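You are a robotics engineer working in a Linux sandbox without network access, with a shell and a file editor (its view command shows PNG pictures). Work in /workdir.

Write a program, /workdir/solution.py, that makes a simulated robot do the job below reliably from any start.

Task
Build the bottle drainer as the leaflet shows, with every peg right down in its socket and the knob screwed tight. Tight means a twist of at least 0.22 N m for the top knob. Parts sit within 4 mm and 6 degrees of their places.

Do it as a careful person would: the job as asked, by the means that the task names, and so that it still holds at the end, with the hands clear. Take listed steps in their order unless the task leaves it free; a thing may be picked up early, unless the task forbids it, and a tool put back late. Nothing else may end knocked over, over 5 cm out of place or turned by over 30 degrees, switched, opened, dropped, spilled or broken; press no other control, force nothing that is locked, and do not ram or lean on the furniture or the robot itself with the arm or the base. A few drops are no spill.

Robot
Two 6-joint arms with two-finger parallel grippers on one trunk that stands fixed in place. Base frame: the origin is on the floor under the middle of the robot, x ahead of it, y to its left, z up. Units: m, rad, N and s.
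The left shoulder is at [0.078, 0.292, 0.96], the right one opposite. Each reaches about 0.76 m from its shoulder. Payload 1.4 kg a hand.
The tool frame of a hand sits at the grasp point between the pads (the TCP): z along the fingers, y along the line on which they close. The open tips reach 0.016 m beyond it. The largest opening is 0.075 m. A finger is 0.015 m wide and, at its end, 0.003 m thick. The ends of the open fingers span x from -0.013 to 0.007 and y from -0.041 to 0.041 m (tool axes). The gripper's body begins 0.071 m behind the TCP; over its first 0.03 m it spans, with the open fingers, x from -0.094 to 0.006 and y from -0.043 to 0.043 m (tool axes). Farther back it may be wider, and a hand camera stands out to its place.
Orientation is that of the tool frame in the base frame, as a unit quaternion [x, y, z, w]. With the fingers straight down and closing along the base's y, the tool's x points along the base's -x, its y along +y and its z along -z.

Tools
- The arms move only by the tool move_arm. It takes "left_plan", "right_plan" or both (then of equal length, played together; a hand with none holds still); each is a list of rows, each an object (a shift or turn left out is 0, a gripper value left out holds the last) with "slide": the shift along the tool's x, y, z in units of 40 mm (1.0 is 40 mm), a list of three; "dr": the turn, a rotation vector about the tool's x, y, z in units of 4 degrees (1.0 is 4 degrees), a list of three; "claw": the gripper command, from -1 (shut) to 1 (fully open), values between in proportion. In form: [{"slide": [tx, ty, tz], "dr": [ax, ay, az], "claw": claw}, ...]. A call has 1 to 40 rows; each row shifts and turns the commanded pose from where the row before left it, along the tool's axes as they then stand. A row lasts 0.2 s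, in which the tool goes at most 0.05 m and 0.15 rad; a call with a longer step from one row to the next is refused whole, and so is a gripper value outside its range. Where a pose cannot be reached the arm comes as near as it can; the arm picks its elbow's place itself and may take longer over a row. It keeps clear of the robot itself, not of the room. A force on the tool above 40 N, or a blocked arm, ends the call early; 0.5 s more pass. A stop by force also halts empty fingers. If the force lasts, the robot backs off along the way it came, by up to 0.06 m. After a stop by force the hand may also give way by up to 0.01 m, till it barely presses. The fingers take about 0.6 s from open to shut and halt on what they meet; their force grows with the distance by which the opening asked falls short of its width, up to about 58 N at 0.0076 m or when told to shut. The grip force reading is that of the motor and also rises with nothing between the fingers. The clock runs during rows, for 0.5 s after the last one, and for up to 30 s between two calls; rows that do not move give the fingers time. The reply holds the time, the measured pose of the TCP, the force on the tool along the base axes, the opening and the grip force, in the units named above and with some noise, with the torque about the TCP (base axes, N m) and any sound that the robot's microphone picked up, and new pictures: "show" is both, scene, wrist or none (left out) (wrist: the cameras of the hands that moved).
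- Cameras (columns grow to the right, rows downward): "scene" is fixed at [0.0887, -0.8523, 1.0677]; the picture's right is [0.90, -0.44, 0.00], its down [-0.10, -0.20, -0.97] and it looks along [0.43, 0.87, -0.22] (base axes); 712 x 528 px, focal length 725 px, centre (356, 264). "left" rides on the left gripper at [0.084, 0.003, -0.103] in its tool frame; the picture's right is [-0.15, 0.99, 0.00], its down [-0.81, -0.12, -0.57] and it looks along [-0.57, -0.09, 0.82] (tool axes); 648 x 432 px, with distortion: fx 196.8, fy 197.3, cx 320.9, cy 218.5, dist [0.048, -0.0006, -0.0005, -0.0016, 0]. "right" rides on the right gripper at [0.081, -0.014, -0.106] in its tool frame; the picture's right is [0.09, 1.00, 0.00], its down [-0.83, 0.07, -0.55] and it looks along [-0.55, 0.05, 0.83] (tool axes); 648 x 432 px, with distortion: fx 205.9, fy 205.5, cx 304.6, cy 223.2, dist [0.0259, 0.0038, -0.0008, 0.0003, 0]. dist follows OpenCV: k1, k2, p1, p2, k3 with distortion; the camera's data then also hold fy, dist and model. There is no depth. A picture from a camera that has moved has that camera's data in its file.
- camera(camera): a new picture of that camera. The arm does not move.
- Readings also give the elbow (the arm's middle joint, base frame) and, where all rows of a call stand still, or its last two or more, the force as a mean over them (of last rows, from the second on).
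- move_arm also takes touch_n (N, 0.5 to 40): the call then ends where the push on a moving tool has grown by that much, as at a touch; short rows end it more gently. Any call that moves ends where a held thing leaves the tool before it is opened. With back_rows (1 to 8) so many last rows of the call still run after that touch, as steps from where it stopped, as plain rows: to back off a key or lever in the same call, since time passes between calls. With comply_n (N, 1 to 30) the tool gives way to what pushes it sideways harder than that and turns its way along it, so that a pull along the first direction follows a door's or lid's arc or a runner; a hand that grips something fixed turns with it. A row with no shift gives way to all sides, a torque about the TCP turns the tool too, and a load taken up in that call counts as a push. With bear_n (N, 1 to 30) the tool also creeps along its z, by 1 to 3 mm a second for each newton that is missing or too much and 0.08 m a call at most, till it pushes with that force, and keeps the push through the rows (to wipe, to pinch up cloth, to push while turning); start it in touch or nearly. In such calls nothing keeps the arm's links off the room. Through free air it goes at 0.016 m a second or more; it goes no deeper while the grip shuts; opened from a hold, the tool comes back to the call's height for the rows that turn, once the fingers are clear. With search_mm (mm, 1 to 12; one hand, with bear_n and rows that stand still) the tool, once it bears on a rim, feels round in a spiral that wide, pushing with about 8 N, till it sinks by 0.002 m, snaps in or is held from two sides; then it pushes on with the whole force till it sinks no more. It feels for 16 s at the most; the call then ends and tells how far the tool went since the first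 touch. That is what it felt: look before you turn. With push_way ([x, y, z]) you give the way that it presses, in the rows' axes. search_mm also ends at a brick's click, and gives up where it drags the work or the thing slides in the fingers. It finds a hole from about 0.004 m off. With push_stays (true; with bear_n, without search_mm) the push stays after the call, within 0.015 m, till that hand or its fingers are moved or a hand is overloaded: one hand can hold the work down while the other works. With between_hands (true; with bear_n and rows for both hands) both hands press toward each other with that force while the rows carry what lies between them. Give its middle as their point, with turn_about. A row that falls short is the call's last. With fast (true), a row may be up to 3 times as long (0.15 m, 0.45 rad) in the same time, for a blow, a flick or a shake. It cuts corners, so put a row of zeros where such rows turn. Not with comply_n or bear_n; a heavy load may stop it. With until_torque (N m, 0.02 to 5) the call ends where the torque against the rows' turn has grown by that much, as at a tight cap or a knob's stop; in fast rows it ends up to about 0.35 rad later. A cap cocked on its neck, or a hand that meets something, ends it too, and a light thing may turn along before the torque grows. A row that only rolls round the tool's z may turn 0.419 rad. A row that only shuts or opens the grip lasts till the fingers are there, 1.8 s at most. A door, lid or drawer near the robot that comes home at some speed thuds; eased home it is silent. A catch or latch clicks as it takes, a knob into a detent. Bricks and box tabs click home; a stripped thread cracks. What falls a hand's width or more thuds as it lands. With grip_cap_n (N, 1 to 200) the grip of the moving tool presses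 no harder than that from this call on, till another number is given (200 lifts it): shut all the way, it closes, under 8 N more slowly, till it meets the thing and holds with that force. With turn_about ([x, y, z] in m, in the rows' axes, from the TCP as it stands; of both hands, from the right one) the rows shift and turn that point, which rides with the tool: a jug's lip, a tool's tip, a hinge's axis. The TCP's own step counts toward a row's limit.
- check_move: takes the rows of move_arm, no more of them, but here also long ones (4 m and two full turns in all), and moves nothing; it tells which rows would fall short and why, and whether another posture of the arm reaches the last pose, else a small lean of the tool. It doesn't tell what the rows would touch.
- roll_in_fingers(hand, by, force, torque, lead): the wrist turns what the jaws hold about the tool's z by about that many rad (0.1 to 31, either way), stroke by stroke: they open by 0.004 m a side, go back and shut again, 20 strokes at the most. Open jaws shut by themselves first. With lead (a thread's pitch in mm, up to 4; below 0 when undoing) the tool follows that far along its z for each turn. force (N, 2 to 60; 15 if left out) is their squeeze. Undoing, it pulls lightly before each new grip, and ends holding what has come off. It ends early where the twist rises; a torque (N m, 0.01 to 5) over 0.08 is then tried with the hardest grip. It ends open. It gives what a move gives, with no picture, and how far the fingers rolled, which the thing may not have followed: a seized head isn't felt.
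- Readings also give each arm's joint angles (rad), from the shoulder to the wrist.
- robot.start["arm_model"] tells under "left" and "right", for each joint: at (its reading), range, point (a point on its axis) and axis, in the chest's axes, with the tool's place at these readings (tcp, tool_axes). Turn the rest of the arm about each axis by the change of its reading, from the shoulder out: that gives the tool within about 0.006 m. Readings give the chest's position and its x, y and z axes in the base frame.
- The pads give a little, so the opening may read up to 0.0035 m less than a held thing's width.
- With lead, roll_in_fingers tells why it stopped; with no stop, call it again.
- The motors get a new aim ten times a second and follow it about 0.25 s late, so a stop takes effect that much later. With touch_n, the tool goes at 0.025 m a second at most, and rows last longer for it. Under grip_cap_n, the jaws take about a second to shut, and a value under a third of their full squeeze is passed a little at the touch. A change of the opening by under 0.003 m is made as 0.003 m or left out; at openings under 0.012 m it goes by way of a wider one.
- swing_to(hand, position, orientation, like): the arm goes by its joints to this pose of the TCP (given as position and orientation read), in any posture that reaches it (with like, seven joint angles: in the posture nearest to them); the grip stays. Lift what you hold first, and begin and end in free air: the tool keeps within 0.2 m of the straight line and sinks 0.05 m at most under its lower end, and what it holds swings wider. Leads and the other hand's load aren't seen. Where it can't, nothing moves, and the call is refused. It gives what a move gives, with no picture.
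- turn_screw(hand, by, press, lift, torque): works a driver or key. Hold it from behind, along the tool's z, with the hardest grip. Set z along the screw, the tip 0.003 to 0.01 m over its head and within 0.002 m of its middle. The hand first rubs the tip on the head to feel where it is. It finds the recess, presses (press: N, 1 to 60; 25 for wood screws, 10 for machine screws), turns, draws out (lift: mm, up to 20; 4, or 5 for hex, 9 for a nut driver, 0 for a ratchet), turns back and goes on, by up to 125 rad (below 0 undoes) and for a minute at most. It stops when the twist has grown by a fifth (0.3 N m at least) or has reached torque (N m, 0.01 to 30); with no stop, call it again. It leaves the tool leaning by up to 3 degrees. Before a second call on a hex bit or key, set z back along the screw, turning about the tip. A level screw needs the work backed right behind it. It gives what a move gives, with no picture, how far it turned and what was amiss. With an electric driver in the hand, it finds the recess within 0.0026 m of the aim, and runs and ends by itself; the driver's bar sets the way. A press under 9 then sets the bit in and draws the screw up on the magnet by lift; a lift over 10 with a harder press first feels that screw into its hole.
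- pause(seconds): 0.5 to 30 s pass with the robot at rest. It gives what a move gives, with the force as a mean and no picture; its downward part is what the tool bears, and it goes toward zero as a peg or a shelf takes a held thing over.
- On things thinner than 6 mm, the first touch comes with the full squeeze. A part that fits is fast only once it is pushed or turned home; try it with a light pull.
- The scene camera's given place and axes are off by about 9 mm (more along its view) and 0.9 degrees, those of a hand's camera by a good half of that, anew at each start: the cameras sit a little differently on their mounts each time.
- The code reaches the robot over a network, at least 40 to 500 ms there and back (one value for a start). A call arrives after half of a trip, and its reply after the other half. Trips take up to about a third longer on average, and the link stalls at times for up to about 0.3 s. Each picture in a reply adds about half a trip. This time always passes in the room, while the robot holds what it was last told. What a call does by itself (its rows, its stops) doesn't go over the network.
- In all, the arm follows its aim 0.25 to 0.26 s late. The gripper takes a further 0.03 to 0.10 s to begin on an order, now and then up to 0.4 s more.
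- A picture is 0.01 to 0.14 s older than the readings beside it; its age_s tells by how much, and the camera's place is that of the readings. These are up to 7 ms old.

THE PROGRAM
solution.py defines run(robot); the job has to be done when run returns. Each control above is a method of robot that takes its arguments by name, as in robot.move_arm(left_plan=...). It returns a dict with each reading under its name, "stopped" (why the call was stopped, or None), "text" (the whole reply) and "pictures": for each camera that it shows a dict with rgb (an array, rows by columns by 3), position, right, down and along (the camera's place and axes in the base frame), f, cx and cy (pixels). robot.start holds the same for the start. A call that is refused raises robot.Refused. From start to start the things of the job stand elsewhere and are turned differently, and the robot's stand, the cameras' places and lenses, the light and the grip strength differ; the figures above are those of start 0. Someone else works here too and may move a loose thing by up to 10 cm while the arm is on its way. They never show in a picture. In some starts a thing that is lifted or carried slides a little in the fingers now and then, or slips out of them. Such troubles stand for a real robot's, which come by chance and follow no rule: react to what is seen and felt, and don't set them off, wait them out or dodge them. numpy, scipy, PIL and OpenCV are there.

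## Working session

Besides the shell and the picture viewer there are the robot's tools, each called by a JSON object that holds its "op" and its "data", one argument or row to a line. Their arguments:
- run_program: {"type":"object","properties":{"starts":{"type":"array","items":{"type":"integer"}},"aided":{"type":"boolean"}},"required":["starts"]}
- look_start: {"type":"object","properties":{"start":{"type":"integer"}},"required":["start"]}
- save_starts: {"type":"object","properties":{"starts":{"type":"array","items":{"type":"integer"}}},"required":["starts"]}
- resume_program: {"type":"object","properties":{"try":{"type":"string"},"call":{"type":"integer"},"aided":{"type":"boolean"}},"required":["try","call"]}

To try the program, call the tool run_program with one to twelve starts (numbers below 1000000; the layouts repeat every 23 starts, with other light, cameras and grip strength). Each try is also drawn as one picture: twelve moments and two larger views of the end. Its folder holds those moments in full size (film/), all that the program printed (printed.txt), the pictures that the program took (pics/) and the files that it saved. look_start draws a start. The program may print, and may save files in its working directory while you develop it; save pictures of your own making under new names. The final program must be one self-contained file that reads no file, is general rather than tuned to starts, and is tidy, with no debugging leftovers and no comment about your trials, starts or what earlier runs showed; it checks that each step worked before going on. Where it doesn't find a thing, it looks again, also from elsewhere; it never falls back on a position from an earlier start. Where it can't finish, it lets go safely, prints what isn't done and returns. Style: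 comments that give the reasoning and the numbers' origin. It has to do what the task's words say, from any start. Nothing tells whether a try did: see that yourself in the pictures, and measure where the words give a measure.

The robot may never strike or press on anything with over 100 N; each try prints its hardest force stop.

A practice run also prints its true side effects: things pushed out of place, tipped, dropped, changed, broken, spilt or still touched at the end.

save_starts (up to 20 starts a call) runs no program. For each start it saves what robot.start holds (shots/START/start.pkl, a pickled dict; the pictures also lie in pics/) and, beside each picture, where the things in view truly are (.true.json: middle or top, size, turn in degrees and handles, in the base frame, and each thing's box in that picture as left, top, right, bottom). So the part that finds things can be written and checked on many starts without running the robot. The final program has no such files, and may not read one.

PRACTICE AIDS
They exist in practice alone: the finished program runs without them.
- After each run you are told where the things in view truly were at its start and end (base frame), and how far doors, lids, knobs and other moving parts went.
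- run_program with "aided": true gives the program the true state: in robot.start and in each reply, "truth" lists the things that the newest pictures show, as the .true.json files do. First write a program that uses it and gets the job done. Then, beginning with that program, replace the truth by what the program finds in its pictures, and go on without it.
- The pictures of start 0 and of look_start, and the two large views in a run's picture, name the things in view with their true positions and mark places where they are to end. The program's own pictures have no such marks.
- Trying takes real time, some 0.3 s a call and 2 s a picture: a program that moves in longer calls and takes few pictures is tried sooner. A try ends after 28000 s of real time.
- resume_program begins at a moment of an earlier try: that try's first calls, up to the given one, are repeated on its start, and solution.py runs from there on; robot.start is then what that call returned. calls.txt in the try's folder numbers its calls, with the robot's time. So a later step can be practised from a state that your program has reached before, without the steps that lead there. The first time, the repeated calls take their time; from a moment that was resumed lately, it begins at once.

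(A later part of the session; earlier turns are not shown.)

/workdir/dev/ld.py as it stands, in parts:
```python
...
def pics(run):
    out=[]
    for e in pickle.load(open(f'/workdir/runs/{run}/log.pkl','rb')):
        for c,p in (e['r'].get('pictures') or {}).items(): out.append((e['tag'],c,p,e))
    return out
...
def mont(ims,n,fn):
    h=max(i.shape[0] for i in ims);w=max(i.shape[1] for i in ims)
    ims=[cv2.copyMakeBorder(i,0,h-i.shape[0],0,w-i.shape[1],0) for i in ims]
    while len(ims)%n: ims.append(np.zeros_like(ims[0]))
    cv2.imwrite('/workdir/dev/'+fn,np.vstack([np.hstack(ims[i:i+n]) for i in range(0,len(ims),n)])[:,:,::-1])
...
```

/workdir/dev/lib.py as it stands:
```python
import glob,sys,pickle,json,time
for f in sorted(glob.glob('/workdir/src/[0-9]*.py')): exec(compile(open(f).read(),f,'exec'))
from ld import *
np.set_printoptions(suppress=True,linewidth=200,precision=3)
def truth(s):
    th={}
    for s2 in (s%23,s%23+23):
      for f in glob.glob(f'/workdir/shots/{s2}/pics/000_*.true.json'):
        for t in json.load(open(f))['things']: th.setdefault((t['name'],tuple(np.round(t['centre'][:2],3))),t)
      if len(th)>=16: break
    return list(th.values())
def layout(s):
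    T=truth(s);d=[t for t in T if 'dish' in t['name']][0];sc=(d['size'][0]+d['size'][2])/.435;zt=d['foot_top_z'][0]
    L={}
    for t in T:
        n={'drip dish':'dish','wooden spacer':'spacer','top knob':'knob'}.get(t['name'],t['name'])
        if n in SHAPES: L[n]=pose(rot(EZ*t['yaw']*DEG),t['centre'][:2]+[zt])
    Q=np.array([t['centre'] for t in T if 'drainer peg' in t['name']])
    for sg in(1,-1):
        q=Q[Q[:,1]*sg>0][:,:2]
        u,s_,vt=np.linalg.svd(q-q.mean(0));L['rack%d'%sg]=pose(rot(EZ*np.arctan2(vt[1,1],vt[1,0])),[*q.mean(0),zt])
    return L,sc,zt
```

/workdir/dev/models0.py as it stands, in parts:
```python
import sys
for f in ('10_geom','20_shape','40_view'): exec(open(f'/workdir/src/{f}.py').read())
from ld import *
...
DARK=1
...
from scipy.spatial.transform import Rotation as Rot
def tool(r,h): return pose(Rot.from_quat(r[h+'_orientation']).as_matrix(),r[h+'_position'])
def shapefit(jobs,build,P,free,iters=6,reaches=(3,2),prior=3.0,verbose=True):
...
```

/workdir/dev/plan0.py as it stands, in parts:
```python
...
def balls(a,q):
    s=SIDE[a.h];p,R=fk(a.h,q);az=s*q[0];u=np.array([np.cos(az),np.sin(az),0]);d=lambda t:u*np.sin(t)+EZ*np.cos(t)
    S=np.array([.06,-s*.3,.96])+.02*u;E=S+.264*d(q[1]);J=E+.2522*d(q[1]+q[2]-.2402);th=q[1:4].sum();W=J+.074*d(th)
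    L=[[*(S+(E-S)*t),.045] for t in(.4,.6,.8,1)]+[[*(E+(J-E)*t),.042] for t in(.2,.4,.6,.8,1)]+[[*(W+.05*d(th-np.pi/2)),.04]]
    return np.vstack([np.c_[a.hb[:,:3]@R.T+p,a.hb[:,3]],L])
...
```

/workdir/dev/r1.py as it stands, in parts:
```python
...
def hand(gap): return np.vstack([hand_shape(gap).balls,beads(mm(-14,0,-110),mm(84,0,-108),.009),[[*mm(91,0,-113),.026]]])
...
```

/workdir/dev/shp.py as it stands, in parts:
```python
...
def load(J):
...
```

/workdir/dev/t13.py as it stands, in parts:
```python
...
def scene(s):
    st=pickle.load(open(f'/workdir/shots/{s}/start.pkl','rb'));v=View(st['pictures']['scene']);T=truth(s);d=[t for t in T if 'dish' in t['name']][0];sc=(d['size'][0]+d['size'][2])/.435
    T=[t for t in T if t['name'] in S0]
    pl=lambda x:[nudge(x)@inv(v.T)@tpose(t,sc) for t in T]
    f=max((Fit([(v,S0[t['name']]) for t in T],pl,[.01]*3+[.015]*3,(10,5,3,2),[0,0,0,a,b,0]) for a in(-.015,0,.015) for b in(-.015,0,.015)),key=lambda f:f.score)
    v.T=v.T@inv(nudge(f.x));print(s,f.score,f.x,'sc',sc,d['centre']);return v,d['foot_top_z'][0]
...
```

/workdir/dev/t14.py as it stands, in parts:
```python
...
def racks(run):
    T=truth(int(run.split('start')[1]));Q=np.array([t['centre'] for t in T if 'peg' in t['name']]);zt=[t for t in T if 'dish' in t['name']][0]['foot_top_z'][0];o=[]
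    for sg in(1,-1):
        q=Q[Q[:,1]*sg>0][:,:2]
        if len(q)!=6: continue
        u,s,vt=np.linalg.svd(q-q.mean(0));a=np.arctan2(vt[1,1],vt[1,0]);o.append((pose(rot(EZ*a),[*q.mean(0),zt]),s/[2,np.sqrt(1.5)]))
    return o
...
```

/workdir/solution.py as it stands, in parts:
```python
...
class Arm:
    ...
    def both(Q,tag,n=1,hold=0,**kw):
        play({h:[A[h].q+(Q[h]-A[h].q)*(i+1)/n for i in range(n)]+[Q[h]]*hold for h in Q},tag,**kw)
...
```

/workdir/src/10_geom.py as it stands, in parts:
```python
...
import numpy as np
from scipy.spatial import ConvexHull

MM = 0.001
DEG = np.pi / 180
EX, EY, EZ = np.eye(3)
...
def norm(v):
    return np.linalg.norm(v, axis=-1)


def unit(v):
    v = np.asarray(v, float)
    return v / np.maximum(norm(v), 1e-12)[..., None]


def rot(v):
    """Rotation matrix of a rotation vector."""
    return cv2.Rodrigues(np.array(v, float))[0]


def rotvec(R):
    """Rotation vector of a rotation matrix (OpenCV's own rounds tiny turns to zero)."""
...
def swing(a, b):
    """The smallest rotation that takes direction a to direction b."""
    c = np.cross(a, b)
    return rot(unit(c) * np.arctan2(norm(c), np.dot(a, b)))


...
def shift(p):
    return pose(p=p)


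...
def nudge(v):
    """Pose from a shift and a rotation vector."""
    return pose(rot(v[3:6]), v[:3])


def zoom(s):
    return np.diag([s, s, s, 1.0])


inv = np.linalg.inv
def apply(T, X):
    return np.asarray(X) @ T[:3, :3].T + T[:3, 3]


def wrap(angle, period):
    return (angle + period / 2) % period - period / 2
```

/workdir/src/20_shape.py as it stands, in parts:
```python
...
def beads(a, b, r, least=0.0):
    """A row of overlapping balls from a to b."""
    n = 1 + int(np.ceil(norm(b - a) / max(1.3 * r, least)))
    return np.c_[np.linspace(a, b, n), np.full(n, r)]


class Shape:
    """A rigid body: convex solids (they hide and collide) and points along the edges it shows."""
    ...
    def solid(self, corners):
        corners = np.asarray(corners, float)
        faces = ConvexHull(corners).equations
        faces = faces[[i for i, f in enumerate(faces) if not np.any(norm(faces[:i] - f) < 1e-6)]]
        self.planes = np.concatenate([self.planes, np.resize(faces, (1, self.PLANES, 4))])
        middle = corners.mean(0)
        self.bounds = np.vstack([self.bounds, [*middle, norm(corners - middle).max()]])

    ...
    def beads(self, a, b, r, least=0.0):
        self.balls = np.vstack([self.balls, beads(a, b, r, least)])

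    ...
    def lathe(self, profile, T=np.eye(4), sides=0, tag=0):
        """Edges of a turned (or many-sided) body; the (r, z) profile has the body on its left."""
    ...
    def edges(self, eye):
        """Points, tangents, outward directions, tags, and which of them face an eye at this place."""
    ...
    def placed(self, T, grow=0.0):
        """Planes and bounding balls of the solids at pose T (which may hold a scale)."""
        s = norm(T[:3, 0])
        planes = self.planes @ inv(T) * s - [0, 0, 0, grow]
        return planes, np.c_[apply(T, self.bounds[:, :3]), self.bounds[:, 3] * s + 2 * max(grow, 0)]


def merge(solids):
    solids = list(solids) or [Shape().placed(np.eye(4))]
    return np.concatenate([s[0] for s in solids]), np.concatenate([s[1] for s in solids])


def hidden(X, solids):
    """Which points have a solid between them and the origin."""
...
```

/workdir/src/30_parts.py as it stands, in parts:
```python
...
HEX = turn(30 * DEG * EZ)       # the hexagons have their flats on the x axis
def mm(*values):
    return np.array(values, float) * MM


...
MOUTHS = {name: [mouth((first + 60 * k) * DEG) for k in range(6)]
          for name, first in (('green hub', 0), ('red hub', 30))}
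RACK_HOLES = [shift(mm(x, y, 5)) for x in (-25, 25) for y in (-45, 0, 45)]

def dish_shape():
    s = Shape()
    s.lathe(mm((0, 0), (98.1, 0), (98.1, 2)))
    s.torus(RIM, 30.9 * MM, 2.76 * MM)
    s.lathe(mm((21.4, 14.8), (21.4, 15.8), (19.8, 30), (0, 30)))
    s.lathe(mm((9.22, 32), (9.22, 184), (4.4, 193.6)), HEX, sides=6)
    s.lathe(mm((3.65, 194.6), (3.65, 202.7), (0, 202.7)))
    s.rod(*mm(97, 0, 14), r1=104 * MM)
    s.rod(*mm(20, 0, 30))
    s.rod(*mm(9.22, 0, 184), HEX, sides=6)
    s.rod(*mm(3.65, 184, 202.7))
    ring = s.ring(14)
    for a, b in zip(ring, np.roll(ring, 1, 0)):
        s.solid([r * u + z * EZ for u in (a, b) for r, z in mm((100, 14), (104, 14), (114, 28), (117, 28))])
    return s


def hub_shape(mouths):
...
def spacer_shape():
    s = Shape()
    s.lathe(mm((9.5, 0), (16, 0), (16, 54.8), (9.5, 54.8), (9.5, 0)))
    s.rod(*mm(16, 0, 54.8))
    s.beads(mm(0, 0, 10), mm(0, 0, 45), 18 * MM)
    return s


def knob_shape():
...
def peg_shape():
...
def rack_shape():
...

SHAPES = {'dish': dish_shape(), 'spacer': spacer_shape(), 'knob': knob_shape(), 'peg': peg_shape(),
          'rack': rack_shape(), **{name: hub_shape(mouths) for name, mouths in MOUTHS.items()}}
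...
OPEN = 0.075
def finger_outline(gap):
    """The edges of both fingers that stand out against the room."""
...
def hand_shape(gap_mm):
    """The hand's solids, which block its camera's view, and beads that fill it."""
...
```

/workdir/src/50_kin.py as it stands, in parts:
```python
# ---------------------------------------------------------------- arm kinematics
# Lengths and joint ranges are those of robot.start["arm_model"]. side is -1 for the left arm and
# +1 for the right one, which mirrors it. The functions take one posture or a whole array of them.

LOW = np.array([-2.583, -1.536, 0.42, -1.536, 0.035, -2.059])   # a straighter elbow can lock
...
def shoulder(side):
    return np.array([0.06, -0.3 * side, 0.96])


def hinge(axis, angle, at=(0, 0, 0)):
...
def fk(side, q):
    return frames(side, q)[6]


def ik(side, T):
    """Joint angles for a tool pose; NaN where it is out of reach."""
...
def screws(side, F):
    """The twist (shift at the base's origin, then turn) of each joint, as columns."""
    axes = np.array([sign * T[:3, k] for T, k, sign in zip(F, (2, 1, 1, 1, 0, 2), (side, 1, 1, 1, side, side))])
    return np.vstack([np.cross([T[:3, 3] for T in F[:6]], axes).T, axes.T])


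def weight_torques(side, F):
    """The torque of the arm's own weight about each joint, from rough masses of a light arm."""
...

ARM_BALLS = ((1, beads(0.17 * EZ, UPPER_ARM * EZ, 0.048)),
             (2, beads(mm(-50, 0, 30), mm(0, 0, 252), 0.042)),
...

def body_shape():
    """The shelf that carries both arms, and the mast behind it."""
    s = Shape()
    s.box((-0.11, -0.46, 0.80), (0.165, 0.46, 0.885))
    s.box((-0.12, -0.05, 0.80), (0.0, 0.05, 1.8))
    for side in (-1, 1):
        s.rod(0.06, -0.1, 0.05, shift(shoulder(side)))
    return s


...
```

```bash
cd /workdir && mkdir -p old && cp src/*.py old/ && sed -i 's#/workdir/src/{f}#/workdir/old/{f}#' dev/models0.py && python - <<'E'
s=open('src/10_geom.py').read()
s=s.replace("from scipy.spatial import ConvexHull","from scipy.linalg import block_diag\nfrom scipy.spatial import ConvexHull\nfrom scipy.spatial.transform import Rotation")
s=s.replace('''def wrap(''','''def skew(v):
    return np.array([[0, -v[2], v[1]], [v[2], 0, -v[0]], [-v[1], v[0], 0]])


def adjoint(T):
    """Takes a twist (shift, then turn) in the axes of T to one about the base's origin."""
    A = np.zeros((6, 6))
    A[:3, :3] = A[3:, 3:] = T[:3, :3]
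    A[:3, 3:] = skew(T[:3, 3]) @ T[:3, :3]
    return A


def rigid(T):
    """The pose without its scale."""
    return T @ zoom(1 / norm(T[:3, 0]))


def angle(a, b):
    return np.arctan2(norm(np.cross(a, b)), (a * b).sum(-1))


def wrap(''').replace("def wrap(angle, period):\n    return (angle + period / 2)","def wrap(value, period):\n    return (value + period / 2)")
s=s.replace('''    c = np.cross(a, b)
    return rot(unit(c) * np.arctan2(norm(c), np.dot(a, b)))''','''    return rot(unit(np.cross(a, b)) * angle(a, b))''')
open('src/10_geom.py','w').write(s)
E
cat > src/40_view.py <<'E'
# ---------------------------------------------------------------- fitting shapes to pictures

class Belief:
    """All that the cameras measure (arm errors, table, scale, poses), as one Gaussian."""

    def __init__(self):
        self.x, self.P = np.zeros(0), np.zeros((0, 0))

    def add(self, sigma, mean=0.0):
        at = slice(len(self.x), len(self.x) + len(sigma))
        self.x = np.r_[self.x, np.zeros(len(sigma)) + mean]
        self.P = block_diag(self.P, np.diag(np.square(sigma)))
        return at

    def forget(self, at, keep=0.0):
        self.x[at] *= keep
        self.P[at] *= keep
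        self.P[:, at] *= keep

    def loosen(self, at, spread):
        self.P[at, at] += spread @ spread.T

    def save(self):
        return self.x.copy(), self.P.copy()

    def restore(self, saved):
        self.x, self.P = saved[0].copy(), saved[1].copy()


def sample(image, px):
    if not px.size:
        return np.zeros(px.shape[:-1] + image.shape[2:], image.dtype)
    flat = px.reshape(len(px), -1, 2).astype(np.float32)
    out = cv2.remap(image, flat, None, cv2.INTER_LINEAR)
    return out.reshape(px.shape[:-1] + image.shape[2:])


class View:
    """A picture freed of lens distortion, with its colour gradients."""

    def __init__(self, picture, camera):
        rgb = np.ascontiguousarray(picture['rgb'], np.uint8)
        self.camera, self.size = camera, np.array(rgb.shape[1::-1])
        self.f, self.centre = picture['f'], np.array([picture['cx'], picture['cy']])
        ideal = np.array([[self.f, 0, self.centre[0]], [0, self.f, self.centre[1]], [0, 0, 1]])
        lens = ideal.copy()
        lens[1, 1] = picture.get('fy', self.f)
        source = cv2.initUndistortRectifyMap(lens, np.array(picture.get('dist', np.zeros(5)), float),
                                             None, ideal, tuple(self.size), cv2.CV_32FC2)[0]
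        self.rgb = cv2.remap(rgb, source, None, cv2.INTER_CUBIC, borderMode=cv2.BORDER_REPLICATE)
        self.valid = np.all((source > 2) & (source < self.size - 3), axis=2)
        self.smooth = cv2.GaussianBlur(self.rgb.astype(np.float32), (0, 0), 0.6)
        self.gx = cv2.Scharr(self.smooth, -1, 1, 0) / 32
        self.gy = cv2.Scharr(self.smooth, -1, 0, 1) / 32
        self.grain = max(0.8, float(np.percentile(norm(self.gx[::3, ::3]), 45)))
        self.fields = {}

    def project(self, X):
        return self.centre + self.f * X[..., :2] / np.maximum(X[..., 2:], 1e-3)

    def inside(self, px):
        ok = np.all((px > 2) & (px < self.size - 3), axis=-1)
        at = np.where(ok[..., None], px, 0).astype(int)
        return ok & self.valid[at[..., 1], at[..., 0]]

    def agreement(self, px, normal, blur):
        """How well the picture's edges at these pixels run across these normals: -1 to 1."""
        if blur not in self.fields:
            xx, yy, xy = ((a * b).sum(2) for a, b in
                          ((self.gx, self.gx), (self.gy, self.gy), (self.gx, self.gy)))
            field = np.dstack([xx - yy, 2 * xy]) / (xx + yy + (4 * self.grain) ** 2)[..., None]
            self.fields[blur] = cv2.GaussianBlur(field, (0, 0), blur) * self.valid[..., None]
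        nx, ny = normal[..., 0], normal[..., 1]
        found = sample(self.fields[blur], px)
        return found[..., 0] * (nx * nx - ny * ny) + found[..., 1] * 2 * nx * ny

    def edges_near(self, px, normal, dark, reach):
        """The picture's edges across each point: their offsets in pixels and how clear they are."""
        offsets = np.arange(-reach - 1, reach + 1.1, 0.5)
        at = np.clip(px[:, None] + offsets[:, None] * normal[:, None], 1, self.size - 2)
        gx, gy = sample(self.gx, at), sample(self.gy, at)
        nx, ny = normal.T[:, :, None, None]
        slope = gx * nx + gy * ny
        across, along = norm(slope), norm(gx * ny - gy * nx)[:, 1:-1]
        a, b, c = across[:, :-2], across[:, 1:-1], across[:, 2:]
        peak = (b > a) & (b >= c) & (~dark[:, None] | (slope.sum(2)[:, 1:-1] > 0))
        clarity = peak * b ** 2 / (b ** 2 + 4 * along ** 2 + (2.5 * self.grain) ** 2)
        # A weak ripple beside a strong edge is that edge's halo or shadow.
        clarity *= np.minimum(1, 2 * b / (cv2.dilate(b, np.ones((1, 11), np.uint8)) + 1e-6))
        return offsets[1:-1] + 0.25 * peak * (c - a) / np.maximum(2 * b - a - c, 1e-6), clarity


class Outline:
    """The edge points that some bodies should show in a view, and how each moves with its body."""

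    def __init__(self, view, bodies, hiders):
        to_camera = inv(view.camera.pose())
        poses = [to_camera @ body.pose() for body in bodies]
        solids = {h: h.shape.placed(to_camera @ h.pose(), h.halo) for h in [*hiders, *bodies]}
        columns, self.whole = [], np.zeros(len(bodies))
        for k, (body, T) in enumerate(zip(bodies, poses)):
            X, tangent, out, tag, facing = body.shape.edges(inv(T)[:3, 3])
            X = apply(T, X)
            px = view.project(X)
            step = view.project(X + body.shape.spacing * tangent @ T[:3, :3].T) - px
            # Points less than three pixels apart share their blur and count for less.
            weight = np.minimum(norm(step) / 3, 1)
            self.whole[k] = weight[facing].sum()
            i = np.flatnonzero(facing & (X[:, 2] > 0.02) & view.inside(px))
            # Its own solids are shrunk, or they would hide the points that lie on them.
            i = i[~hidden(X[i], merge({**solids, body: body.shape.placed(T, -0.4 * MM)}.values()))]
            normal = unit(step[i] @ [[0, 1], [-1, 0]])
            outward = view.project(X[i] + MM * out[i] @ T[:3, :3].T) - px[i]
            normal *= np.where((normal * outward).sum(1) < 0, -1, 1)[:, None]
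            columns.append((X[i], px[i], normal, weight[i], tag[i] == DARK, np.full(len(i), k)))
        X, self.px, self.normal, self.weight, self.dark, self.owner = map(np.concatenate, zip(*columns))
        # Each body has seven unknowns: a twist about the camera, and how far blur swells its outline.
        n = len(X)
        by_shift = np.concatenate([np.tile(view.f * np.eye(2), (n, 1, 1)),
                                   (view.centre - self.px)[..., None]], axis=2) / X[:, 2, None, None]
        flow = np.zeros((n, 2, len(bodies), 7))
        flow[np.arange(n), :, self.owner] = np.concatenate(
            [by_shift, np.cross(X[:, None], by_shift), self.normal[..., None]], axis=2)
        self.flow = flow.reshape(n, 2, 7 * len(bodies))
        self.across = np.einsum('nij,ni->nj', self.flow, self.normal)
        self.seen = self.total(1)

    def total(self, values):
        return np.bincount(self.owner, self.weight * values, len(self.whole))


class Fit:
    """Corrects the belief until the bodies' edges lie on the picture's (a robust Kalman update).

    Afterwards seen tells how much edge each body should show and support how much of it is there.
    """

    NOISE = 0.7     # pixels; wider than the scatter of an edge, since neighbours err together
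    SLOP = np.r_[mm(0.15, 0.15, 0.3), 0.0006, 0.0006, 0.0006, 0.25]     # errors shared by a whole body

    def __init__(self, belief, view, bodies, hiders, span=35):
        prior, slop = belief.x.copy(), np.tile(self.SLOP, len(bodies)) ** 2
        self.bodies, self.hits = bodies, np.zeros(len(bodies))
        own = np.zeros(len(slop))
        for reach in (None, 5, 3, 2):
            line = Outline(view, bodies, hiders)
            if line.seen.sum() < 3:
                belief.x = prior
                break
            H = self.coupling(view.camera, bodies)
            S = H @ belief.P @ H.T + np.diag(slop)
            if reach is None:
                belief.x = prior + belief.P @ H.T @ np.linalg.solve(S, self.scan(view, line, S, span))
                continue
            offsets, clarity = view.edges_near(line.px, line.normal, line.dark, reach)
            mean, twists = H @ (prior - belief.x), own
            for spread in np.array([0.6, 0.5, 0.4, 0.35, 0.35]) * reach:
                found, trust = self.match(offsets, clarity, line.across @ twists, spread)
                JW = line.across.T * line.weight * trust / max(self.NOISE, 0.5 * spread) ** 2
                information = JW @ line.across
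                gain = inv(np.eye(len(S)) + information @ S)
                pull = gain @ (JW @ (found - line.across @ mean))
                twists = mean + S @ pull
            belief.x, own = prior + belief.P @ H.T @ pull, slop * pull
        else:
            P = belief.P - belief.P @ H.T @ gain @ information @ H @ belief.P
            belief.P = (P + P.T) / 2
            self.hits = line.total(self.match(offsets, clarity, line.across @ twists, 0.8)[1])
        self.seen, self.whole = line.seen, line.whole
        self.support = self.hits / np.maximum(self.seen, 4)
        self.score = self.hits.sum() / max(self.seen.sum(), 4)

    @staticmethod
    def coupling(camera, bodies):
        """How each body's twist about the camera depends on the belief."""
        T = camera.pose()
        # A change of scale about the camera itself doesn't show, so only its shift is left.
        A = np.vstack([np.c_[adjoint(inv(T)), np.r_[T[:3, 3] @ T[:3, :3], 0, 0, 0]], np.zeros(7)])
        motion = camera.motion()
        return np.vstack([A @ (body.motion() - motion) for body in bodies])

    @staticmethod
    def match(offsets, clarity, expected, spread):
        trust = clarity * np.exp(-0.5 * ((offsets - expected[:, None]) / spread) ** 2)
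        best = np.arange(len(trust)), trust.argmax(1)
        return offsets[best], trust[best]

    @staticmethod
    def scan(view, line, S, span):
        """Tries a grid over the least certain ways in which the outline can move; gives the best twists."""
        i = np.searchsorted(np.cumsum(line.weight), (np.arange(200) + 0.5) / 200 * line.weight.sum())
        root = np.linalg.cholesky(S)
        modes = root @ np.linalg.svd(line.across[i] @ root, full_matrices=False)[2][:4].T
        flow = line.flow[i] @ modes
        sigma = np.percentile(np.abs(line.across[i] @ modes), 85, axis=0) + 1e-6
        step = 2.0
        while np.prod(1 + 2 * (np.minimum(3 * sigma, span) // step)) > 9000:
            step += 0.5
        grid = np.array(list(itertools.product(*(np.arange(-k, k + 1) for k in np.minimum(3 * sigma, span) // step))))
        grid *= step / sigma
        if len(grid) == 1:
            return np.zeros(len(S))
        px = line.px[i] + (grid @ flow.reshape(-1, 4).T).reshape(len(grid), -1, 2)
        score = view.agreement(px, line.normal[i], 0.6 * step).mean(1) - 0.002 * norm(grid) ** 2
        return modes @ grid[score.argmax()]


E
cat > src/55_bodies.py <<'E'
# ---------------------------------------------------------------- what the belief describes
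# Each body has pose(), and motion(): how that pose depends on the belief, as seven rows (shift at
# the base's origin, turn, change of scale about that origin).

class Table:
    def __init__(self, belief):
        # First guesses only (a usual table, parts of nominal size); the pictures give both.
        self.belief, self.at, self.scale_at = belief, belief.add([0.025], 0.72), belief.add([0.05], 1.0)

    @property
    def height(self):
        return self.belief.x[self.at][0]

    @property
    def scale(self):
        return self.belief.x[self.scale_at][0]

    def pose(self):
        return shift(self.height * EZ)

    def motion(self):
        M = np.zeros((7, len(self.belief.x)))
        M[2, self.at] = 1
        return M


def spread(across, along, tilt, yaw):
    """Standard deviations of a pose: mm across and along z, degrees of tilt and about z."""
    return np.r_[mm(across, across, along), np.array([tilt, tilt, yaw]) * DEG]


class Thing:
    """A part that stands on the table, sits on another part or is held by a hand: its parent."""

    halo = 0.5 * MM

    def __init__(self, table, name):
        self.table, self.belief, self.name, self.shape = table, table.belief, name, SHAPES[name]
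        self.at, self.parent, self.local = self.belief.add(np.zeros(6)), None, np.eye(4)

    def put(self, parent, local, sigma, pivot=None):
        self.parent, self.local = parent, local
        self.belief.forget(self.at)
        self.loosen(sigma, pivot)

    def loosen(self, sigma, pivot=None):
        """Adds doubt, in the parent's axes; the turns are about the pivot, or about its own foot."""
        arm = np.zeros(3) if pivot is None else pivot - self.in_parent()[:3, 3]
        self.belief.loosen(self.at, adjoint(shift(arm)) * sigma)

    @property
    def base(self):
        """The table or the hand that bears it in the end; None while it isn't found."""
        return self.parent.base if isinstance(self.parent, Thing) else self.parent

    def rides_on(self, other):
        return self is other or isinstance(self.parent, Thing) and self.parent.rides_on(other)

    def in_parent(self):
        x = self.belief.x[self.at]
        return pose(rot(x[3:]) @ self.local[:3, :3], self.local[:3, 3] + x[:3])

    def pose(self):
        T = self.parent.pose() @ self.in_parent()
        return T if isinstance(self.parent, Thing) else T @ zoom(self.table.scale)

    def motion(self):
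        M, foot = self.parent.motion(), self.pose()[:3, 3]
        M[:6, self.at] = adjoint(pose(rigid(self.parent.pose())[:3, :3], foot))
        if not isinstance(self.parent, Thing):
            M[:, self.table.scale_at.start] = np.r_[-foot, 0, 0, 0, 1] / self.table.scale
        return M


class Hand:
    """Where a hand truly is: its motors' angles plus the errors that the pictures reveal.

    The sizes of these errors come from fitting this model to pictures taken in many postures.
    """

    FLEX = np.array([0, 0.86, 0.4, 5.5, 14, 0]) * 1e-3      # rad per N m of the arm's own weight
    PLAY = np.array([2.4, 0.7, 0.2, 0.3, 0.7, 0.8]) * 1e-3  # rad that a link trails its motor
    WOBBLE = np.array([0.8, 1.0, 1.0, 1.8, 1.8, 1.8]) * 1e-3    # what is left, changing with the posture
    halo = 3 * MM

    def __init__(self, belief, side):
        self.belief, self.side = belief, side
        self.offsets = belief.add([0.006, 0.008, 0.008, 0.04, 0.02, 0.04])
        self.footing = belief.add([0.008, 0.003, 0.003, 0.005, 0.008, 0], [0, 0, 0, 0, -0.015, 0])
        self.wobble = belief.add(self.WOBBLE)
        self.motors, self.drive, self.gap = np.zeros(6), np.zeros(6), OPEN
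        self.sag, self.known = np.zeros(6), (None, None)

    def moved(self, motors, drive):
        """Takes new motor angles, and the way (-1 to 1) in which each motor leans on its link."""
        keep = 0.97 * np.exp(-np.abs(motors - self.motors).sum() / 0.8)
        self.belief.forget(self.wobble, keep)
        self.belief.loosen(self.wobble, np.diag(self.WOBBLE) * np.sqrt(1 - keep ** 2))
        self.motors, self.drive, self.sag = motors, drive, self.flex(motors)

    def flex(self, q):
        return self.FLEX * weight_torques(self.side, frames(self.side, q))

    @property
    def shape(self):
        return hand_shape(int(round(self.gap / MM)))

    @property
    def error(self):
        return self.belief.x[self.offsets] + self.belief.x[self.wobble]

    @property
    def q(self):
        return self.motors + self.error + self.sag - self.PLAY * self.drive

    def stand(self):
        at = shift(shoulder(self.side))
        return at @ nudge(self.belief.x[self.footing]) @ inv(at)

    def frames(self, q=None):
        if q is not None:
            stand = self.stand()
            return [stand @ T for T in frames(self.side, q)]
        key = self.q.tobytes() + self.belief.x[self.footing].tobytes()
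        if self.known[0] != key:
            self.known = key, self.frames(self.q)
        return self.known[1]

    def pose(self):
        return self.frames()[6]

    def solve(self, T):
        return ik(self.side, inv(self.stand()) @ T)

    def leeway(self, q):
        return leeway(q - self.error - self.sag)

    def motion(self):
        M = np.zeros((7, len(self.belief.x)))
        M[:6, self.offsets] = M[:6, self.wobble] = screws(self.side, self.frames())
        M[:6, self.footing] = adjoint(shift(shoulder(self.side)))
        return M


class Limb:
    """A shape that rides on a link of an arm."""

    halo = 0.0

    def __init__(self, hand, link, shape):
        self.hand, self.link, self.shape, self.motion = hand, link, shape, hand.motion

    def pose(self):
        return self.hand.frames()[self.link]


class Camera:
    """A hand's camera; it sits some millimetres and tenths of a degree off its stated place."""

    def __init__(self, hand, picture):
        self.hand, self.at = hand, hand.belief.add([0.003, 0.003, 0.005, 0.005, 0.005, 0.005])
        axes = Rotation.from_matrix(np.array([picture[k] for k in ('right', 'down', 'along')]).T)
        self.mount = inv(fk(hand.side, hand.motors)) @ pose(axes.as_matrix(), picture['position'])
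        # Its housing, and the bar that carries it from the gripper's motor.
        lens, root = self.mount[:3, 3], mm(-14, 0, -110)
        housing = lens - 12 * MM * self.mount[:3, 2]
        self.shape = Shape()
        self.shape.box(housing - 18 * MM, housing + 18 * MM)
        self.shape.solid([p + mm(0, y, z) for p in (root, housing) for y in (-9, 9) for z in (-9, 9)])
        self.shape.beads(root, housing, 9 * MM)
        self.shape.beads(housing, housing, 24 * MM)

    def pose(self):
        return self.hand.pose() @ self.mount @ nudge(self.hand.belief.x[self.at])

    def motion(self):
        M = self.hand.motion()
        M[:6, self.at] = adjoint(self.pose())
        return M


E
python - <<'E'
s=open('/workdir/src/50_kin.py').read()
a=s.index('ARM_BALLS =');b=s.index('def body_shape')
s=s[:a]+'''def link_shape(a, b, r):
    s = Shape()
    s.beads(a, b, r)
    s.rod(r, -r, norm(b - a) + r, pose(swing(EZ, b - a), a), sides=8)
    return s


LINKS = {1: link_shape(mm(0, 0, 170), mm(0, 0, 264), 0.048),        # upper arm
         2: link_shape(mm(-50, 0, 30), mm(0, 0, 252), 0.042),       # forearm
         3: link_shape(mm(-45, 0, 30), mm(-55, 0, 74), 0.038)}      # wrist motor


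'''+s[b:]
open('/workdir/src/50_kin.py','w').write(s)
E
cat > src/60_scene.py <<'E'
# ---------------------------------------------------------------- finding and following things

WORK_REACH = 0.82       # no part farther than this from both shoulders can be taken
STANDING = spread(60, 0.15, 0.05, 12)       # on the table, anywhere near
IN_RACK = spread(0.3, 0.3, 0.5, 0)


def colour_masks(view, grey):
    """Which pixels have which material's colour, judged against the grey of the table.

    Taking ratios to the table removes the camera's colour cast and the strength of the light.
    """
    r, g, b = np.moveaxis(np.log((view.smooth + 10) / (grey + 10)), 2, 0)
    light, warm = (r + g + b) / 3, r - b
    plain = (np.abs(warm) < 0.3) & (np.abs(r - g) < 0.2) & (np.abs(b - g) < 0.25)
    wood = (warm > 0.22) & (r - g > 0.03) & (r - g < 0.6) & (g - b > 0.1)
    return {'red hub': r - g > 0.65, 'green hub': (g - r > 0.22) & (g - b > 0.12),
            'dish': plain & (light > 0.35), 'knob': plain & (light < -0.45),
            'rack': wood & (light > -1.0), 'peg': wood & (light > -0.4), 'spacer': wood & (light > -0.5),
            'table': plain & (np.abs(warm) < 0.18) & (light > -0.7) & (light < 0.3)}


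def templates(name):
    """The ways a thing may stand, each with points inside it and points on the table around it."""
    ring = Shape.ring(12)
    if name == 'dish':
        return [(np.eye(4), np.vstack([0.05 * ring, 0.095 * ring]) + 0.02 * EZ, 0.14 * ring + 0.02 * EZ)]
    if name == 'rack':
        top = np.array([mm(x, y, 28) for x in (0, -36, 36) for y in (0, -56, -28, 28, 56)])
        around = np.clip(ring * 0.12, mm(-62, -82, 0), mm(62, 82, 0)) + 0.014 * EZ
        return [(T, apply(T, top), apply(T, around)) for T in hinge(2, np.arange(0, 180, 15) * DEG)]
    core = SHAPES[name].balls[:, :3]
    if name in MOUTHS:
        return [(T, apply(T, core), 0.07 * ring + 0.02 * EZ) for T in hinge(2, np.arange(0, 60, 15) * DEG)]
    core = np.vstack([core, *(p + 0.009 * ring[::3] for p in core)])
    return [(np.eye(4), core, 0.034 * ring + 0.015 * EZ)]


class Scene:
    """The things of the job and where they are believed to be."""

    def __init__(self):
        self.belief = Belief()
        self.table = Table(self.belief)
        names = ['dish', 'green hub', 'red hub', 'spacer', 'knob'] + ['rack'] * 2 + ['peg'] * 12
        self.things = [Thing(self.table, name) for name in names]
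        self.dish, self.green, self.red, self.spacer, self.knob = self.things[:5]
        self.racks, self.pegs = self.things[5:7], self.things[7:]
        for k, peg in enumerate(self.pegs):
            peg.put(self.racks[k // 6], RACK_HOLES[k % 6], IN_RACK)
        self.cameras = []
        x, y = np.mgrid[0.17:0.88:0.006, -0.72:0.72:0.006].reshape(2, -1)
        self.cells = np.c_[x, y, 0 * x][np.hypot(x - 0.06, np.abs(y) - 0.3) < WORK_REACH]

    def known(self):
        return [t for t in self.things if t.base]

    def group(self, thing):
        return [t for t in self.things if t.rides_on(thing)]

    def hiders(self, view):
        """All that can block a camera's view."""
        other = next(c for c in self.cameras if c is not view.camera)
        limbs = [Limb(other.hand, k, shape) for k, shape in [*LINKS.items(), (6, other.shape)]]
        return [view.camera.hand, other.hand, *limbs, *self.known()]

    def fit(self, view, things, span=35):
        return Fit(self.belief, view, things, self.hiders(view), span)

    def in_view(self, view, things):
        if not things:
            return []
        return [t for t, seen in zip(things, Outline(view, things, self.hiders(view)).seen) if seen > 3]

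    def follow(self, view, skip=()):
        """Corrects the belief by a picture; gives for each thing that should show how much of it does."""
        things = self.in_view(view, [t for t in self.known() if t not in skip])
        if not things:
            return {}
        before = self.belief.save()
        fit = self.fit(view, things)
        report = dict(zip(things, zip(fit.hits, fit.seen)))
        # What isn't where it should be must not pull the rest off.
        there = [t for t in things if self.support(report, self.root(t)) > 0.33 and self.support(report, t) > 0.25]
        if len(there) < len(things):
            self.belief.restore(before)
            if there:
                fit = self.fit(view, there)
                report.update(zip(there, zip(fit.hits, fit.seen)))
        if fit.score < 0.4:
            self.belief.restore(before)
        return report

    @staticmethod
    def root(thing):
        return Scene.root(thing.parent) if isinstance(thing.parent, Thing) else thing

    def support(self, report, thing):
        hits, seen = np.sum([report.get(t, (0, 0)) for t in self.group(thing)], axis=0)
        return hits / max(seen, 4)

    def unexplained(self, view, skip):
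        """Colour masks of the picture, and a mask of what no hand and no known thing covers."""
        to_camera = inv(view.camera.pose())
        px = np.mgrid[0:view.size[0]:3, 0:view.size[1]:3].T + 1.0
        rays = np.dstack([(px - view.centre) / view.f, np.ones(px.shape[:2])])
        solids = merge(h.shape.placed(to_camera @ h.pose(), 3 * MM) for h in self.hiders(view) if h not in skip)
        free = ~hidden(2 * rays.reshape(-1, 3), solids).reshape(px.shape[:2])
        free = cv2.resize(free.astype(np.uint8), tuple(view.size), interpolation=cv2.INTER_NEAREST) & view.valid
        cells = self.cells[::7]
        cells = cells[(np.abs(cells[:, 0] - 0.55) < 0.22) & (np.abs(cells[:, 1]) < 0.55)]
        px = view.project(apply(to_camera @ self.table.pose(), cells))
        px = px[sample(free, px) > 0]
        grey = np.median(sample(view.smooth, px) if len(px) > 20 else view.smooth.reshape(-1, 3), axis=0)
        return colour_masks(view, grey), free

    def candidates(self, view, name, masks, free, ways):
        """The places where the colours suggest such a thing, best first."""
        to_camera = inv(view.camera.pose()) @ self.table.pose()
        layers = (np.dstack([masks[name], masks['table'], free]) & free[..., None]).astype(np.float32)

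        def share(cells, points):
            return sample(layers, view.project(apply(to_camera, cells[:, None] + points))).mean(1).T

        found = []
        for T, core, around in ways:
            cells = self.cells[share(self.cells, core[::len(core) // 4])[0] > 0.35]
            (inner, _, shown), (outer, table, open_) = share(cells, core), share(cells, around)
            score = inner / np.maximum(shown, 0.7) - outer / np.maximum(open_, 0.3) - (table < 0.15)
            while len(score) and score.max() > 0.4:
                best = cells[score.argmax()]
                found.append((score.max(), shift(best) @ T))
                score[norm(cells - best) < 0.06] = 0
        return sorted(found, key=lambda f: -f[0])

    def find(self, view, thing, masks, free, ways=None):
        """Searches a picture for a thing by its colour, and accepts it if its outline fits there too."""
        group, before, was = self.group(thing), self.belief.save(), (thing.parent, thing.local)
        best, need = None, 0.36 if thing.name in MOUTHS else 0.48
        for colour, T in self.candidates(view, thing.name, masks, free, ways or templates(thing.name))[:6]:
            thing.put(self.table, T, STANDING)
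            fit = self.fit(view, group, span=12 if thing is self.dish else 7)
            merit = fit.score + 0.2 * colour
            shown = fit.seen.sum() > max(10, 0.5 * Outline(view, group, []).seen.sum(), 0.3 * fit.whole.sum())
            log('   cand', thing.name, T[:2, 3], round(colour, 2), round(fit.score, 2), fit.seen.sum().round(), shown)
            if shown and fit.score > need and (best is None or merit > best[0]):
                best = merit, T, self.belief.save()
            self.belief.restore(before)
        thing.parent, thing.local = was
        if best:
            thing.parent, thing.local = self.table, best[1]
            self.belief.restore(best[2])
        return bool(best)

    def search(self, view, wanted):
        """Looks for these things in a picture, the large ones first; gives those that it finds."""
        found, masks = [], None
        for thing in sorted(wanted, key=lambda t: list(SHAPES).index(t.name)):
            masks = masks or self.unexplained(view, [t for t in self.things if self.root(t) in wanted
                                                     and self.root(t) not in found])
            if self.find(view, thing, *masks):
                found.append(thing)
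                masks = None
        return found


E
python - <<'E'
s=open('/workdir/src/30_parts.py').read()
a=s.index("SHAPES = {");b=s.index("\n\n\n# ------",a)
s=s[:a]+"""SHAPES = {'dish': dish_shape(keyed=False), 'rack': rack_shape(),
          **{name: hub_shape(mouths) for name, mouths in MOUTHS.items()},
          'spacer': spacer_shape(), 'knob': knob_shape(), 'peg': peg_shape()}
KEYED_DISH = dish_shape(keyed=True)"""+s[b:]
s=s.replace("def dish_shape():\n",'def dish_shape(keyed):\n    """Until it is known which way the post\'s hexagon faces, the post counts as round."""\n')
s=s.replace("""    s.lathe(mm((9.22, 32), (9.22, 184), (4.4, 193.6)), HEX, sides=6)
""","""    r = 9.22 if keyed else 8.8
    s.lathe(mm((r, 32), (r, 184), (4.4, 193.6)), HEX, sides=6 if keyed else 0)
""").replace("s.rod(*mm(9.22, 0, 184), HEX, sides=6)","s.rod(*mm(r, 0, 184), HEX, sides=6 if keyed else 12)")
open('/workdir/src/30_parts.py','w').write(s)
E
cat > dev/dbg.py <<'E'
# development only: printing and overlays
np.set_printoptions(suppress=True, linewidth=200, precision=3)
VERBOSE = [True]
def log(*a):
    if VERBOSE[0]: print(*a)
def overlay(scene, view, k=1.5, text=''):
    im = cv2.resize((255*(view.rgb/255.)**.8).astype(np.uint8), None, fx=k, fy=k, interpolation=cv2.INTER_CUBIC)
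    if scene.known():
        o = Outline(view, scene.known(), scene.hiders(view))
        if len(o.px):
            tr = Fit.match(*view.edges_near(o.px, o.normal, o.dark, 2), np.zeros(len(o.px)), .9)[1]
            keep = np.diff(np.r_[0, np.cumsum(o.weight)//1]) > 0
            for p, t in zip(o.px[keep], tr[keep]):
                q = ((p+.5)*k-.5)*8
                cv2.circle(im, (int(q[0]), int(q[1])), 6, (0, 255, 255) if t > .35 else (255, 0, 255), -1, cv2.LINE_AA, 3)
    cv2.putText(im, str(text), (5, im.shape[0]-10), 0, 0.7, (255, 255, 0), 2)
    return im
E
cat >> dev/lib.py <<'E'
exec(open('/workdir/dev/dbg.py').read())
def truth(s):
    th={}
    for f in glob.glob(f'/workdir/shots/{s}/pics/000_*.true.json'):
        for t in json.load(open(f))['things']: th[(t['name'],tuple(t['centre']))]=t
    return list(th.values())
E
cat > dev/e1.py <<'E'
from lib import *
run=sys.argv[1];L,sc,zt=layout(int(run.split('start')[1]))
S=Scene();PP=[p for p in pics(run) if p[1]!='scene'];H={};C={}
qof=lambda r,h:np.delete(r[h+'_joint angles'],2)
for tag,c,p,e in PP[:2]:
    H[c]=Hand(S.belief,{'left':-1,'right':1}[c]);H[c].moved(qof(e['r'],c),np.zeros(6));C[c]=Camera(H[c],p);S.cameras.append(C[c])
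ims=[]
for i,(tag,c,p,e) in enumerate(PP):
    t0=time.time()
    for h in H: H[h].moved(qof(e['r'],h),np.tanh((e['q']-qof(e['r'],h))/.001) if h==c and 'q' in e else np.zeros(6))
    v=View(p,C[c])
    if i<2: print('fingers',Fit(S.belief,v,[Limb(H[c],6,finger_outline(OPEN))],[]).score)
    T0=H[c].pose();rep=S.follow(v);E=inv(T0)@H[c].pose();t1=time.time()
    want=[t for t in S.things[:7] if not t.base]
    f=S.search(v,want) if want else []
    print(i,tag,c,'%.2f %.2f'%(t1-t0,time.time()-t1),'dz %.1f ds %.3f'%((S.table.height-zt)*1e3,S.table.scale-sc),(E[:3,3]*1e3).round(1),(rotvec(E)*1e3).round(0),' '.join('%s %.2f'%(t.name[:3],S.support(rep,t)) for t in S.things[:7] if t in rep),[t.name for t in f])
    if i<6: ims.append(overlay(S,v,1,i))
for t in S.things[:7]:
    if t.base:
        T=t.pose();n=t.name if t.name!='rack' else 'rack%d'%np.sign(T[1,3])
        print(n,T[:2,3],*(((T-L[n])[:2,3]*1e3,wrap(rotvec(rigid(T)@inv(L[n]))[2]/DEG,60)) if n in L else ()))
mont(ims,3,'a.jpg')
E
cd dev && OMP_NUM_THREADS=1 python e1.py 006_start2
```

```text
fingers 0.8813180238113507
   cand dish [0.578 0.018] 0.99 0.61 175.0 True
   cand dish [0.512 0.012] 0.65 0.23 196.0 True
   cand dish [0.578 0.078] 0.54 0.36 166.0 True
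   cand dish [0.638 0.048] 0.52 0.38 141.0 True
   cand dish [ 0.566 -0.042] 0.51 0.33 174.0 True
   cand dish [0.878 0.252] 0.47 0.25 109.0 True
   cand rack [ 0.332 -0.708] 0.9 0.22 366.0 True
   cand rack [ 0.446 -0.198] 0.86 0.43 142.0 True
   cand rack [ 0.452 -0.192] 0.83 0.37 117.0 True
   cand rack [ 0.326 -0.714] 0.82 0.19 381.0 True
   cand rack [0.452 0.246] 0.78 0.59 228.0 True
   cand rack [0.512 0.39 ] 0.78 0.47 137.0 True
   cand rack [ 0.332 -0.714] 0.88 0.21 380.0 True
   cand rack [ 0.452 -0.192] 0.85 0.37 121.0 True
   cand rack [ 0.452 -0.192] 0.84 0.41 138.0 True
   cand rack [ 0.326 -0.714] 0.83 0.2 392.0 True
   cand rack [ 0.44  -0.216] 0.76 0.53 148.0 True
   cand rack [ 0.32  -0.696] 0.76 0.15 343.0 True
   cand red hub [0.632 0.186] 0.89 0.47 105.0 True
   cand red hub [0.638 0.18 ] 0.87 0.47 105.0 True
   cand red hub [0.632 0.198] 0.85 0.46 105.0 True
   cand red hub [0.632 0.174] 0.81 0.47 105.0 True
   cand red hub [0.68  0.234] 0.58 0.22 89.0 True
   cand red hub [0.68  0.234] 0.56 0.22 90.0 True
   cand spacer [0.41 0.27] 0.65 0.3 48.0 True
   cand spacer [ 0.218 -0.576] 0.61 0.24 58.0 True
   cand spacer [0.818 0.228] 0.48 0.28 33.0 True
   cand spacer [ 0.224 -0.486] 0.46 0.27 49.0 True
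   cand spacer [0.452 0.366] 0.43 0.65 9.0 False
   cand spacer [ 0.17  -0.396] 0.42 0.25 56.0 True
   cand knob [ 0.23 -0.54] 0.89 0.27 24.0 True
   cand knob [ 0.278 -0.114] 0.88 0.26 32.0 True
   cand knob [ 0.452 -0.102] 0.83 0.35 19.0 True
   cand knob [ 0.224 -0.606] 0.77 0.27 33.0 True
   cand knob [ 0.26 -0.69] 0.76 0.17 35.0 True
   cand knob [ 0.17  -0.342] 0.75 0.17 32.0 True
0 start right 0.11 3.55 dz 17.1 ds -0.028 [ 0.  0. -0.] [0. 0. 0.]  ['dish', 'rack', 'rack', 'red hub']
fingers 0.8804425669357918
   cand green hub [ 0.632 -0.21 ] 0.8 0.36 73.0 False
   cand green hub [ 0.62  -0.186] 0.76 0.24 83.0 True
   cand green hub [ 0.632 -0.21 ] 0.74 0.29 64.0 False
   cand green hub [ 0.626 -0.186] 0.74 0.38 76.0 False
   cand spacer [0.35  0.636] 0.78 0.28 71.0 True
   cand spacer [0.326 0.468] 0.58 0.24 69.0 True
   cand spacer [0.53  0.684] 0.55 0.2 23.0 False
   cand spacer [0.284 0.084] 0.44 0.14 49.0 True
   cand spacer [0.29  0.162] 0.41 0.15 93.0 True
   cand knob [0.452 0.102] 0.81 0.37 25.0 True
   cand knob [0.464 0.348] 0.79 0.76 31.0 True
   cand knob [0.296 0.06 ] 0.78 0.26 20.0 True
   cand knob [0.416 0.024] 0.77 0.13 33.0 True
   cand knob [0.368 0.594] 0.75 0.16 39.0 True
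   cand knob [0.35  0.534] 0.69 0.12 38.0 True
1 start left 0.21 0.70 dz 15.6 ds -0.026 [-4.8 -1.4  0.6] [ 15. -32.   6.] dis 0.54 rac 0.43 ['knob']
   cand green hub [ 0.608 -0.216] 0.92 0.49 99.0 True
   cand green hub [ 0.614 -0.222] 0.87 0.49 99.0 True
   cand green hub [ 0.608 -0.216] 0.76 0.49 99.0 True
   cand green hub [ 0.614 -0.192] 0.71 0.49 99.0 True
   cand green hub [ 0.836 -0.558] 0.45 0.19 79.0 True
   cand green hub [ 0.836 -0.558] 0.44 0.2 77.0 True
   cand spacer [ 0.278 -0.21 ] 0.83 0.45 42.0 True
   cand spacer [ 0.698 -0.3  ] 0.66 0.5 18.0 True
   cand spacer [ 0.26  -0.276] 0.63 0.45 44.0 True
   cand spacer [ 0.26  -0.336] 0.53 0.35 56.0 True
   cand spacer [0.8   0.072] 0.46 0.31 48.0 True
   cand spacer [ 0.74  -0.384] 0.45 0.29 18.0 True
2 dish left 0.32 0.96 dz 13.3 ds -0.024 [-0.6 -8.9 -1.5] [  6.  -3. -25.] dis 0.71 red 0.61 rac 0.65 ['green hub', 'spacer']
3 dish left 0.45 0.00 dz 9.5 ds -0.018 [-0.2 -2.4 -4. ] [-9.  3. -5.] dis 0.73 gre 0.46 red 0.71 spa 0.60 rac 0.65 []
4 rack left 0.47 0.00 dz 7.3 ds -0.011 [ 0.1  2.8 -1.9] [ 1. -4.  1.] dis 0.48 gre 0.35 red 0.20 spa 0.64 rac 0.32 rac 0.65 []
5 dish left 0.46 0.00 dz 6.7 ds -0.011 [-0.2  0.4  0.9] [-0.  1.  4.] dis 0.55 gre 0.41 red 0.30 spa 0.62 rac 0.67 []
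6 dish left 0.41 0.00 dz 5.1 ds -0.007 [ 1.   0.7 -1. ] [ 2. -1. -2.] dis 0.68 gre 0.49 red 0.65 spa 0.41 rac 0.73 []
7 dish back left 0.38 0.00 dz 5.1 ds -0.007 [-0.2  0.7 -0. ] [-2.  1.  0.] dis 0.72 gre 0.48 red 0.71 spa 0.45 rac 0.76 []
8 dish back left 0.34 0.00 dz 4.8 ds -0.006 [-0.6 -0.8  0.2] [ 4. -2.  1.] dis 0.71 gre 0.53 red 0.73 rac 0.74 []
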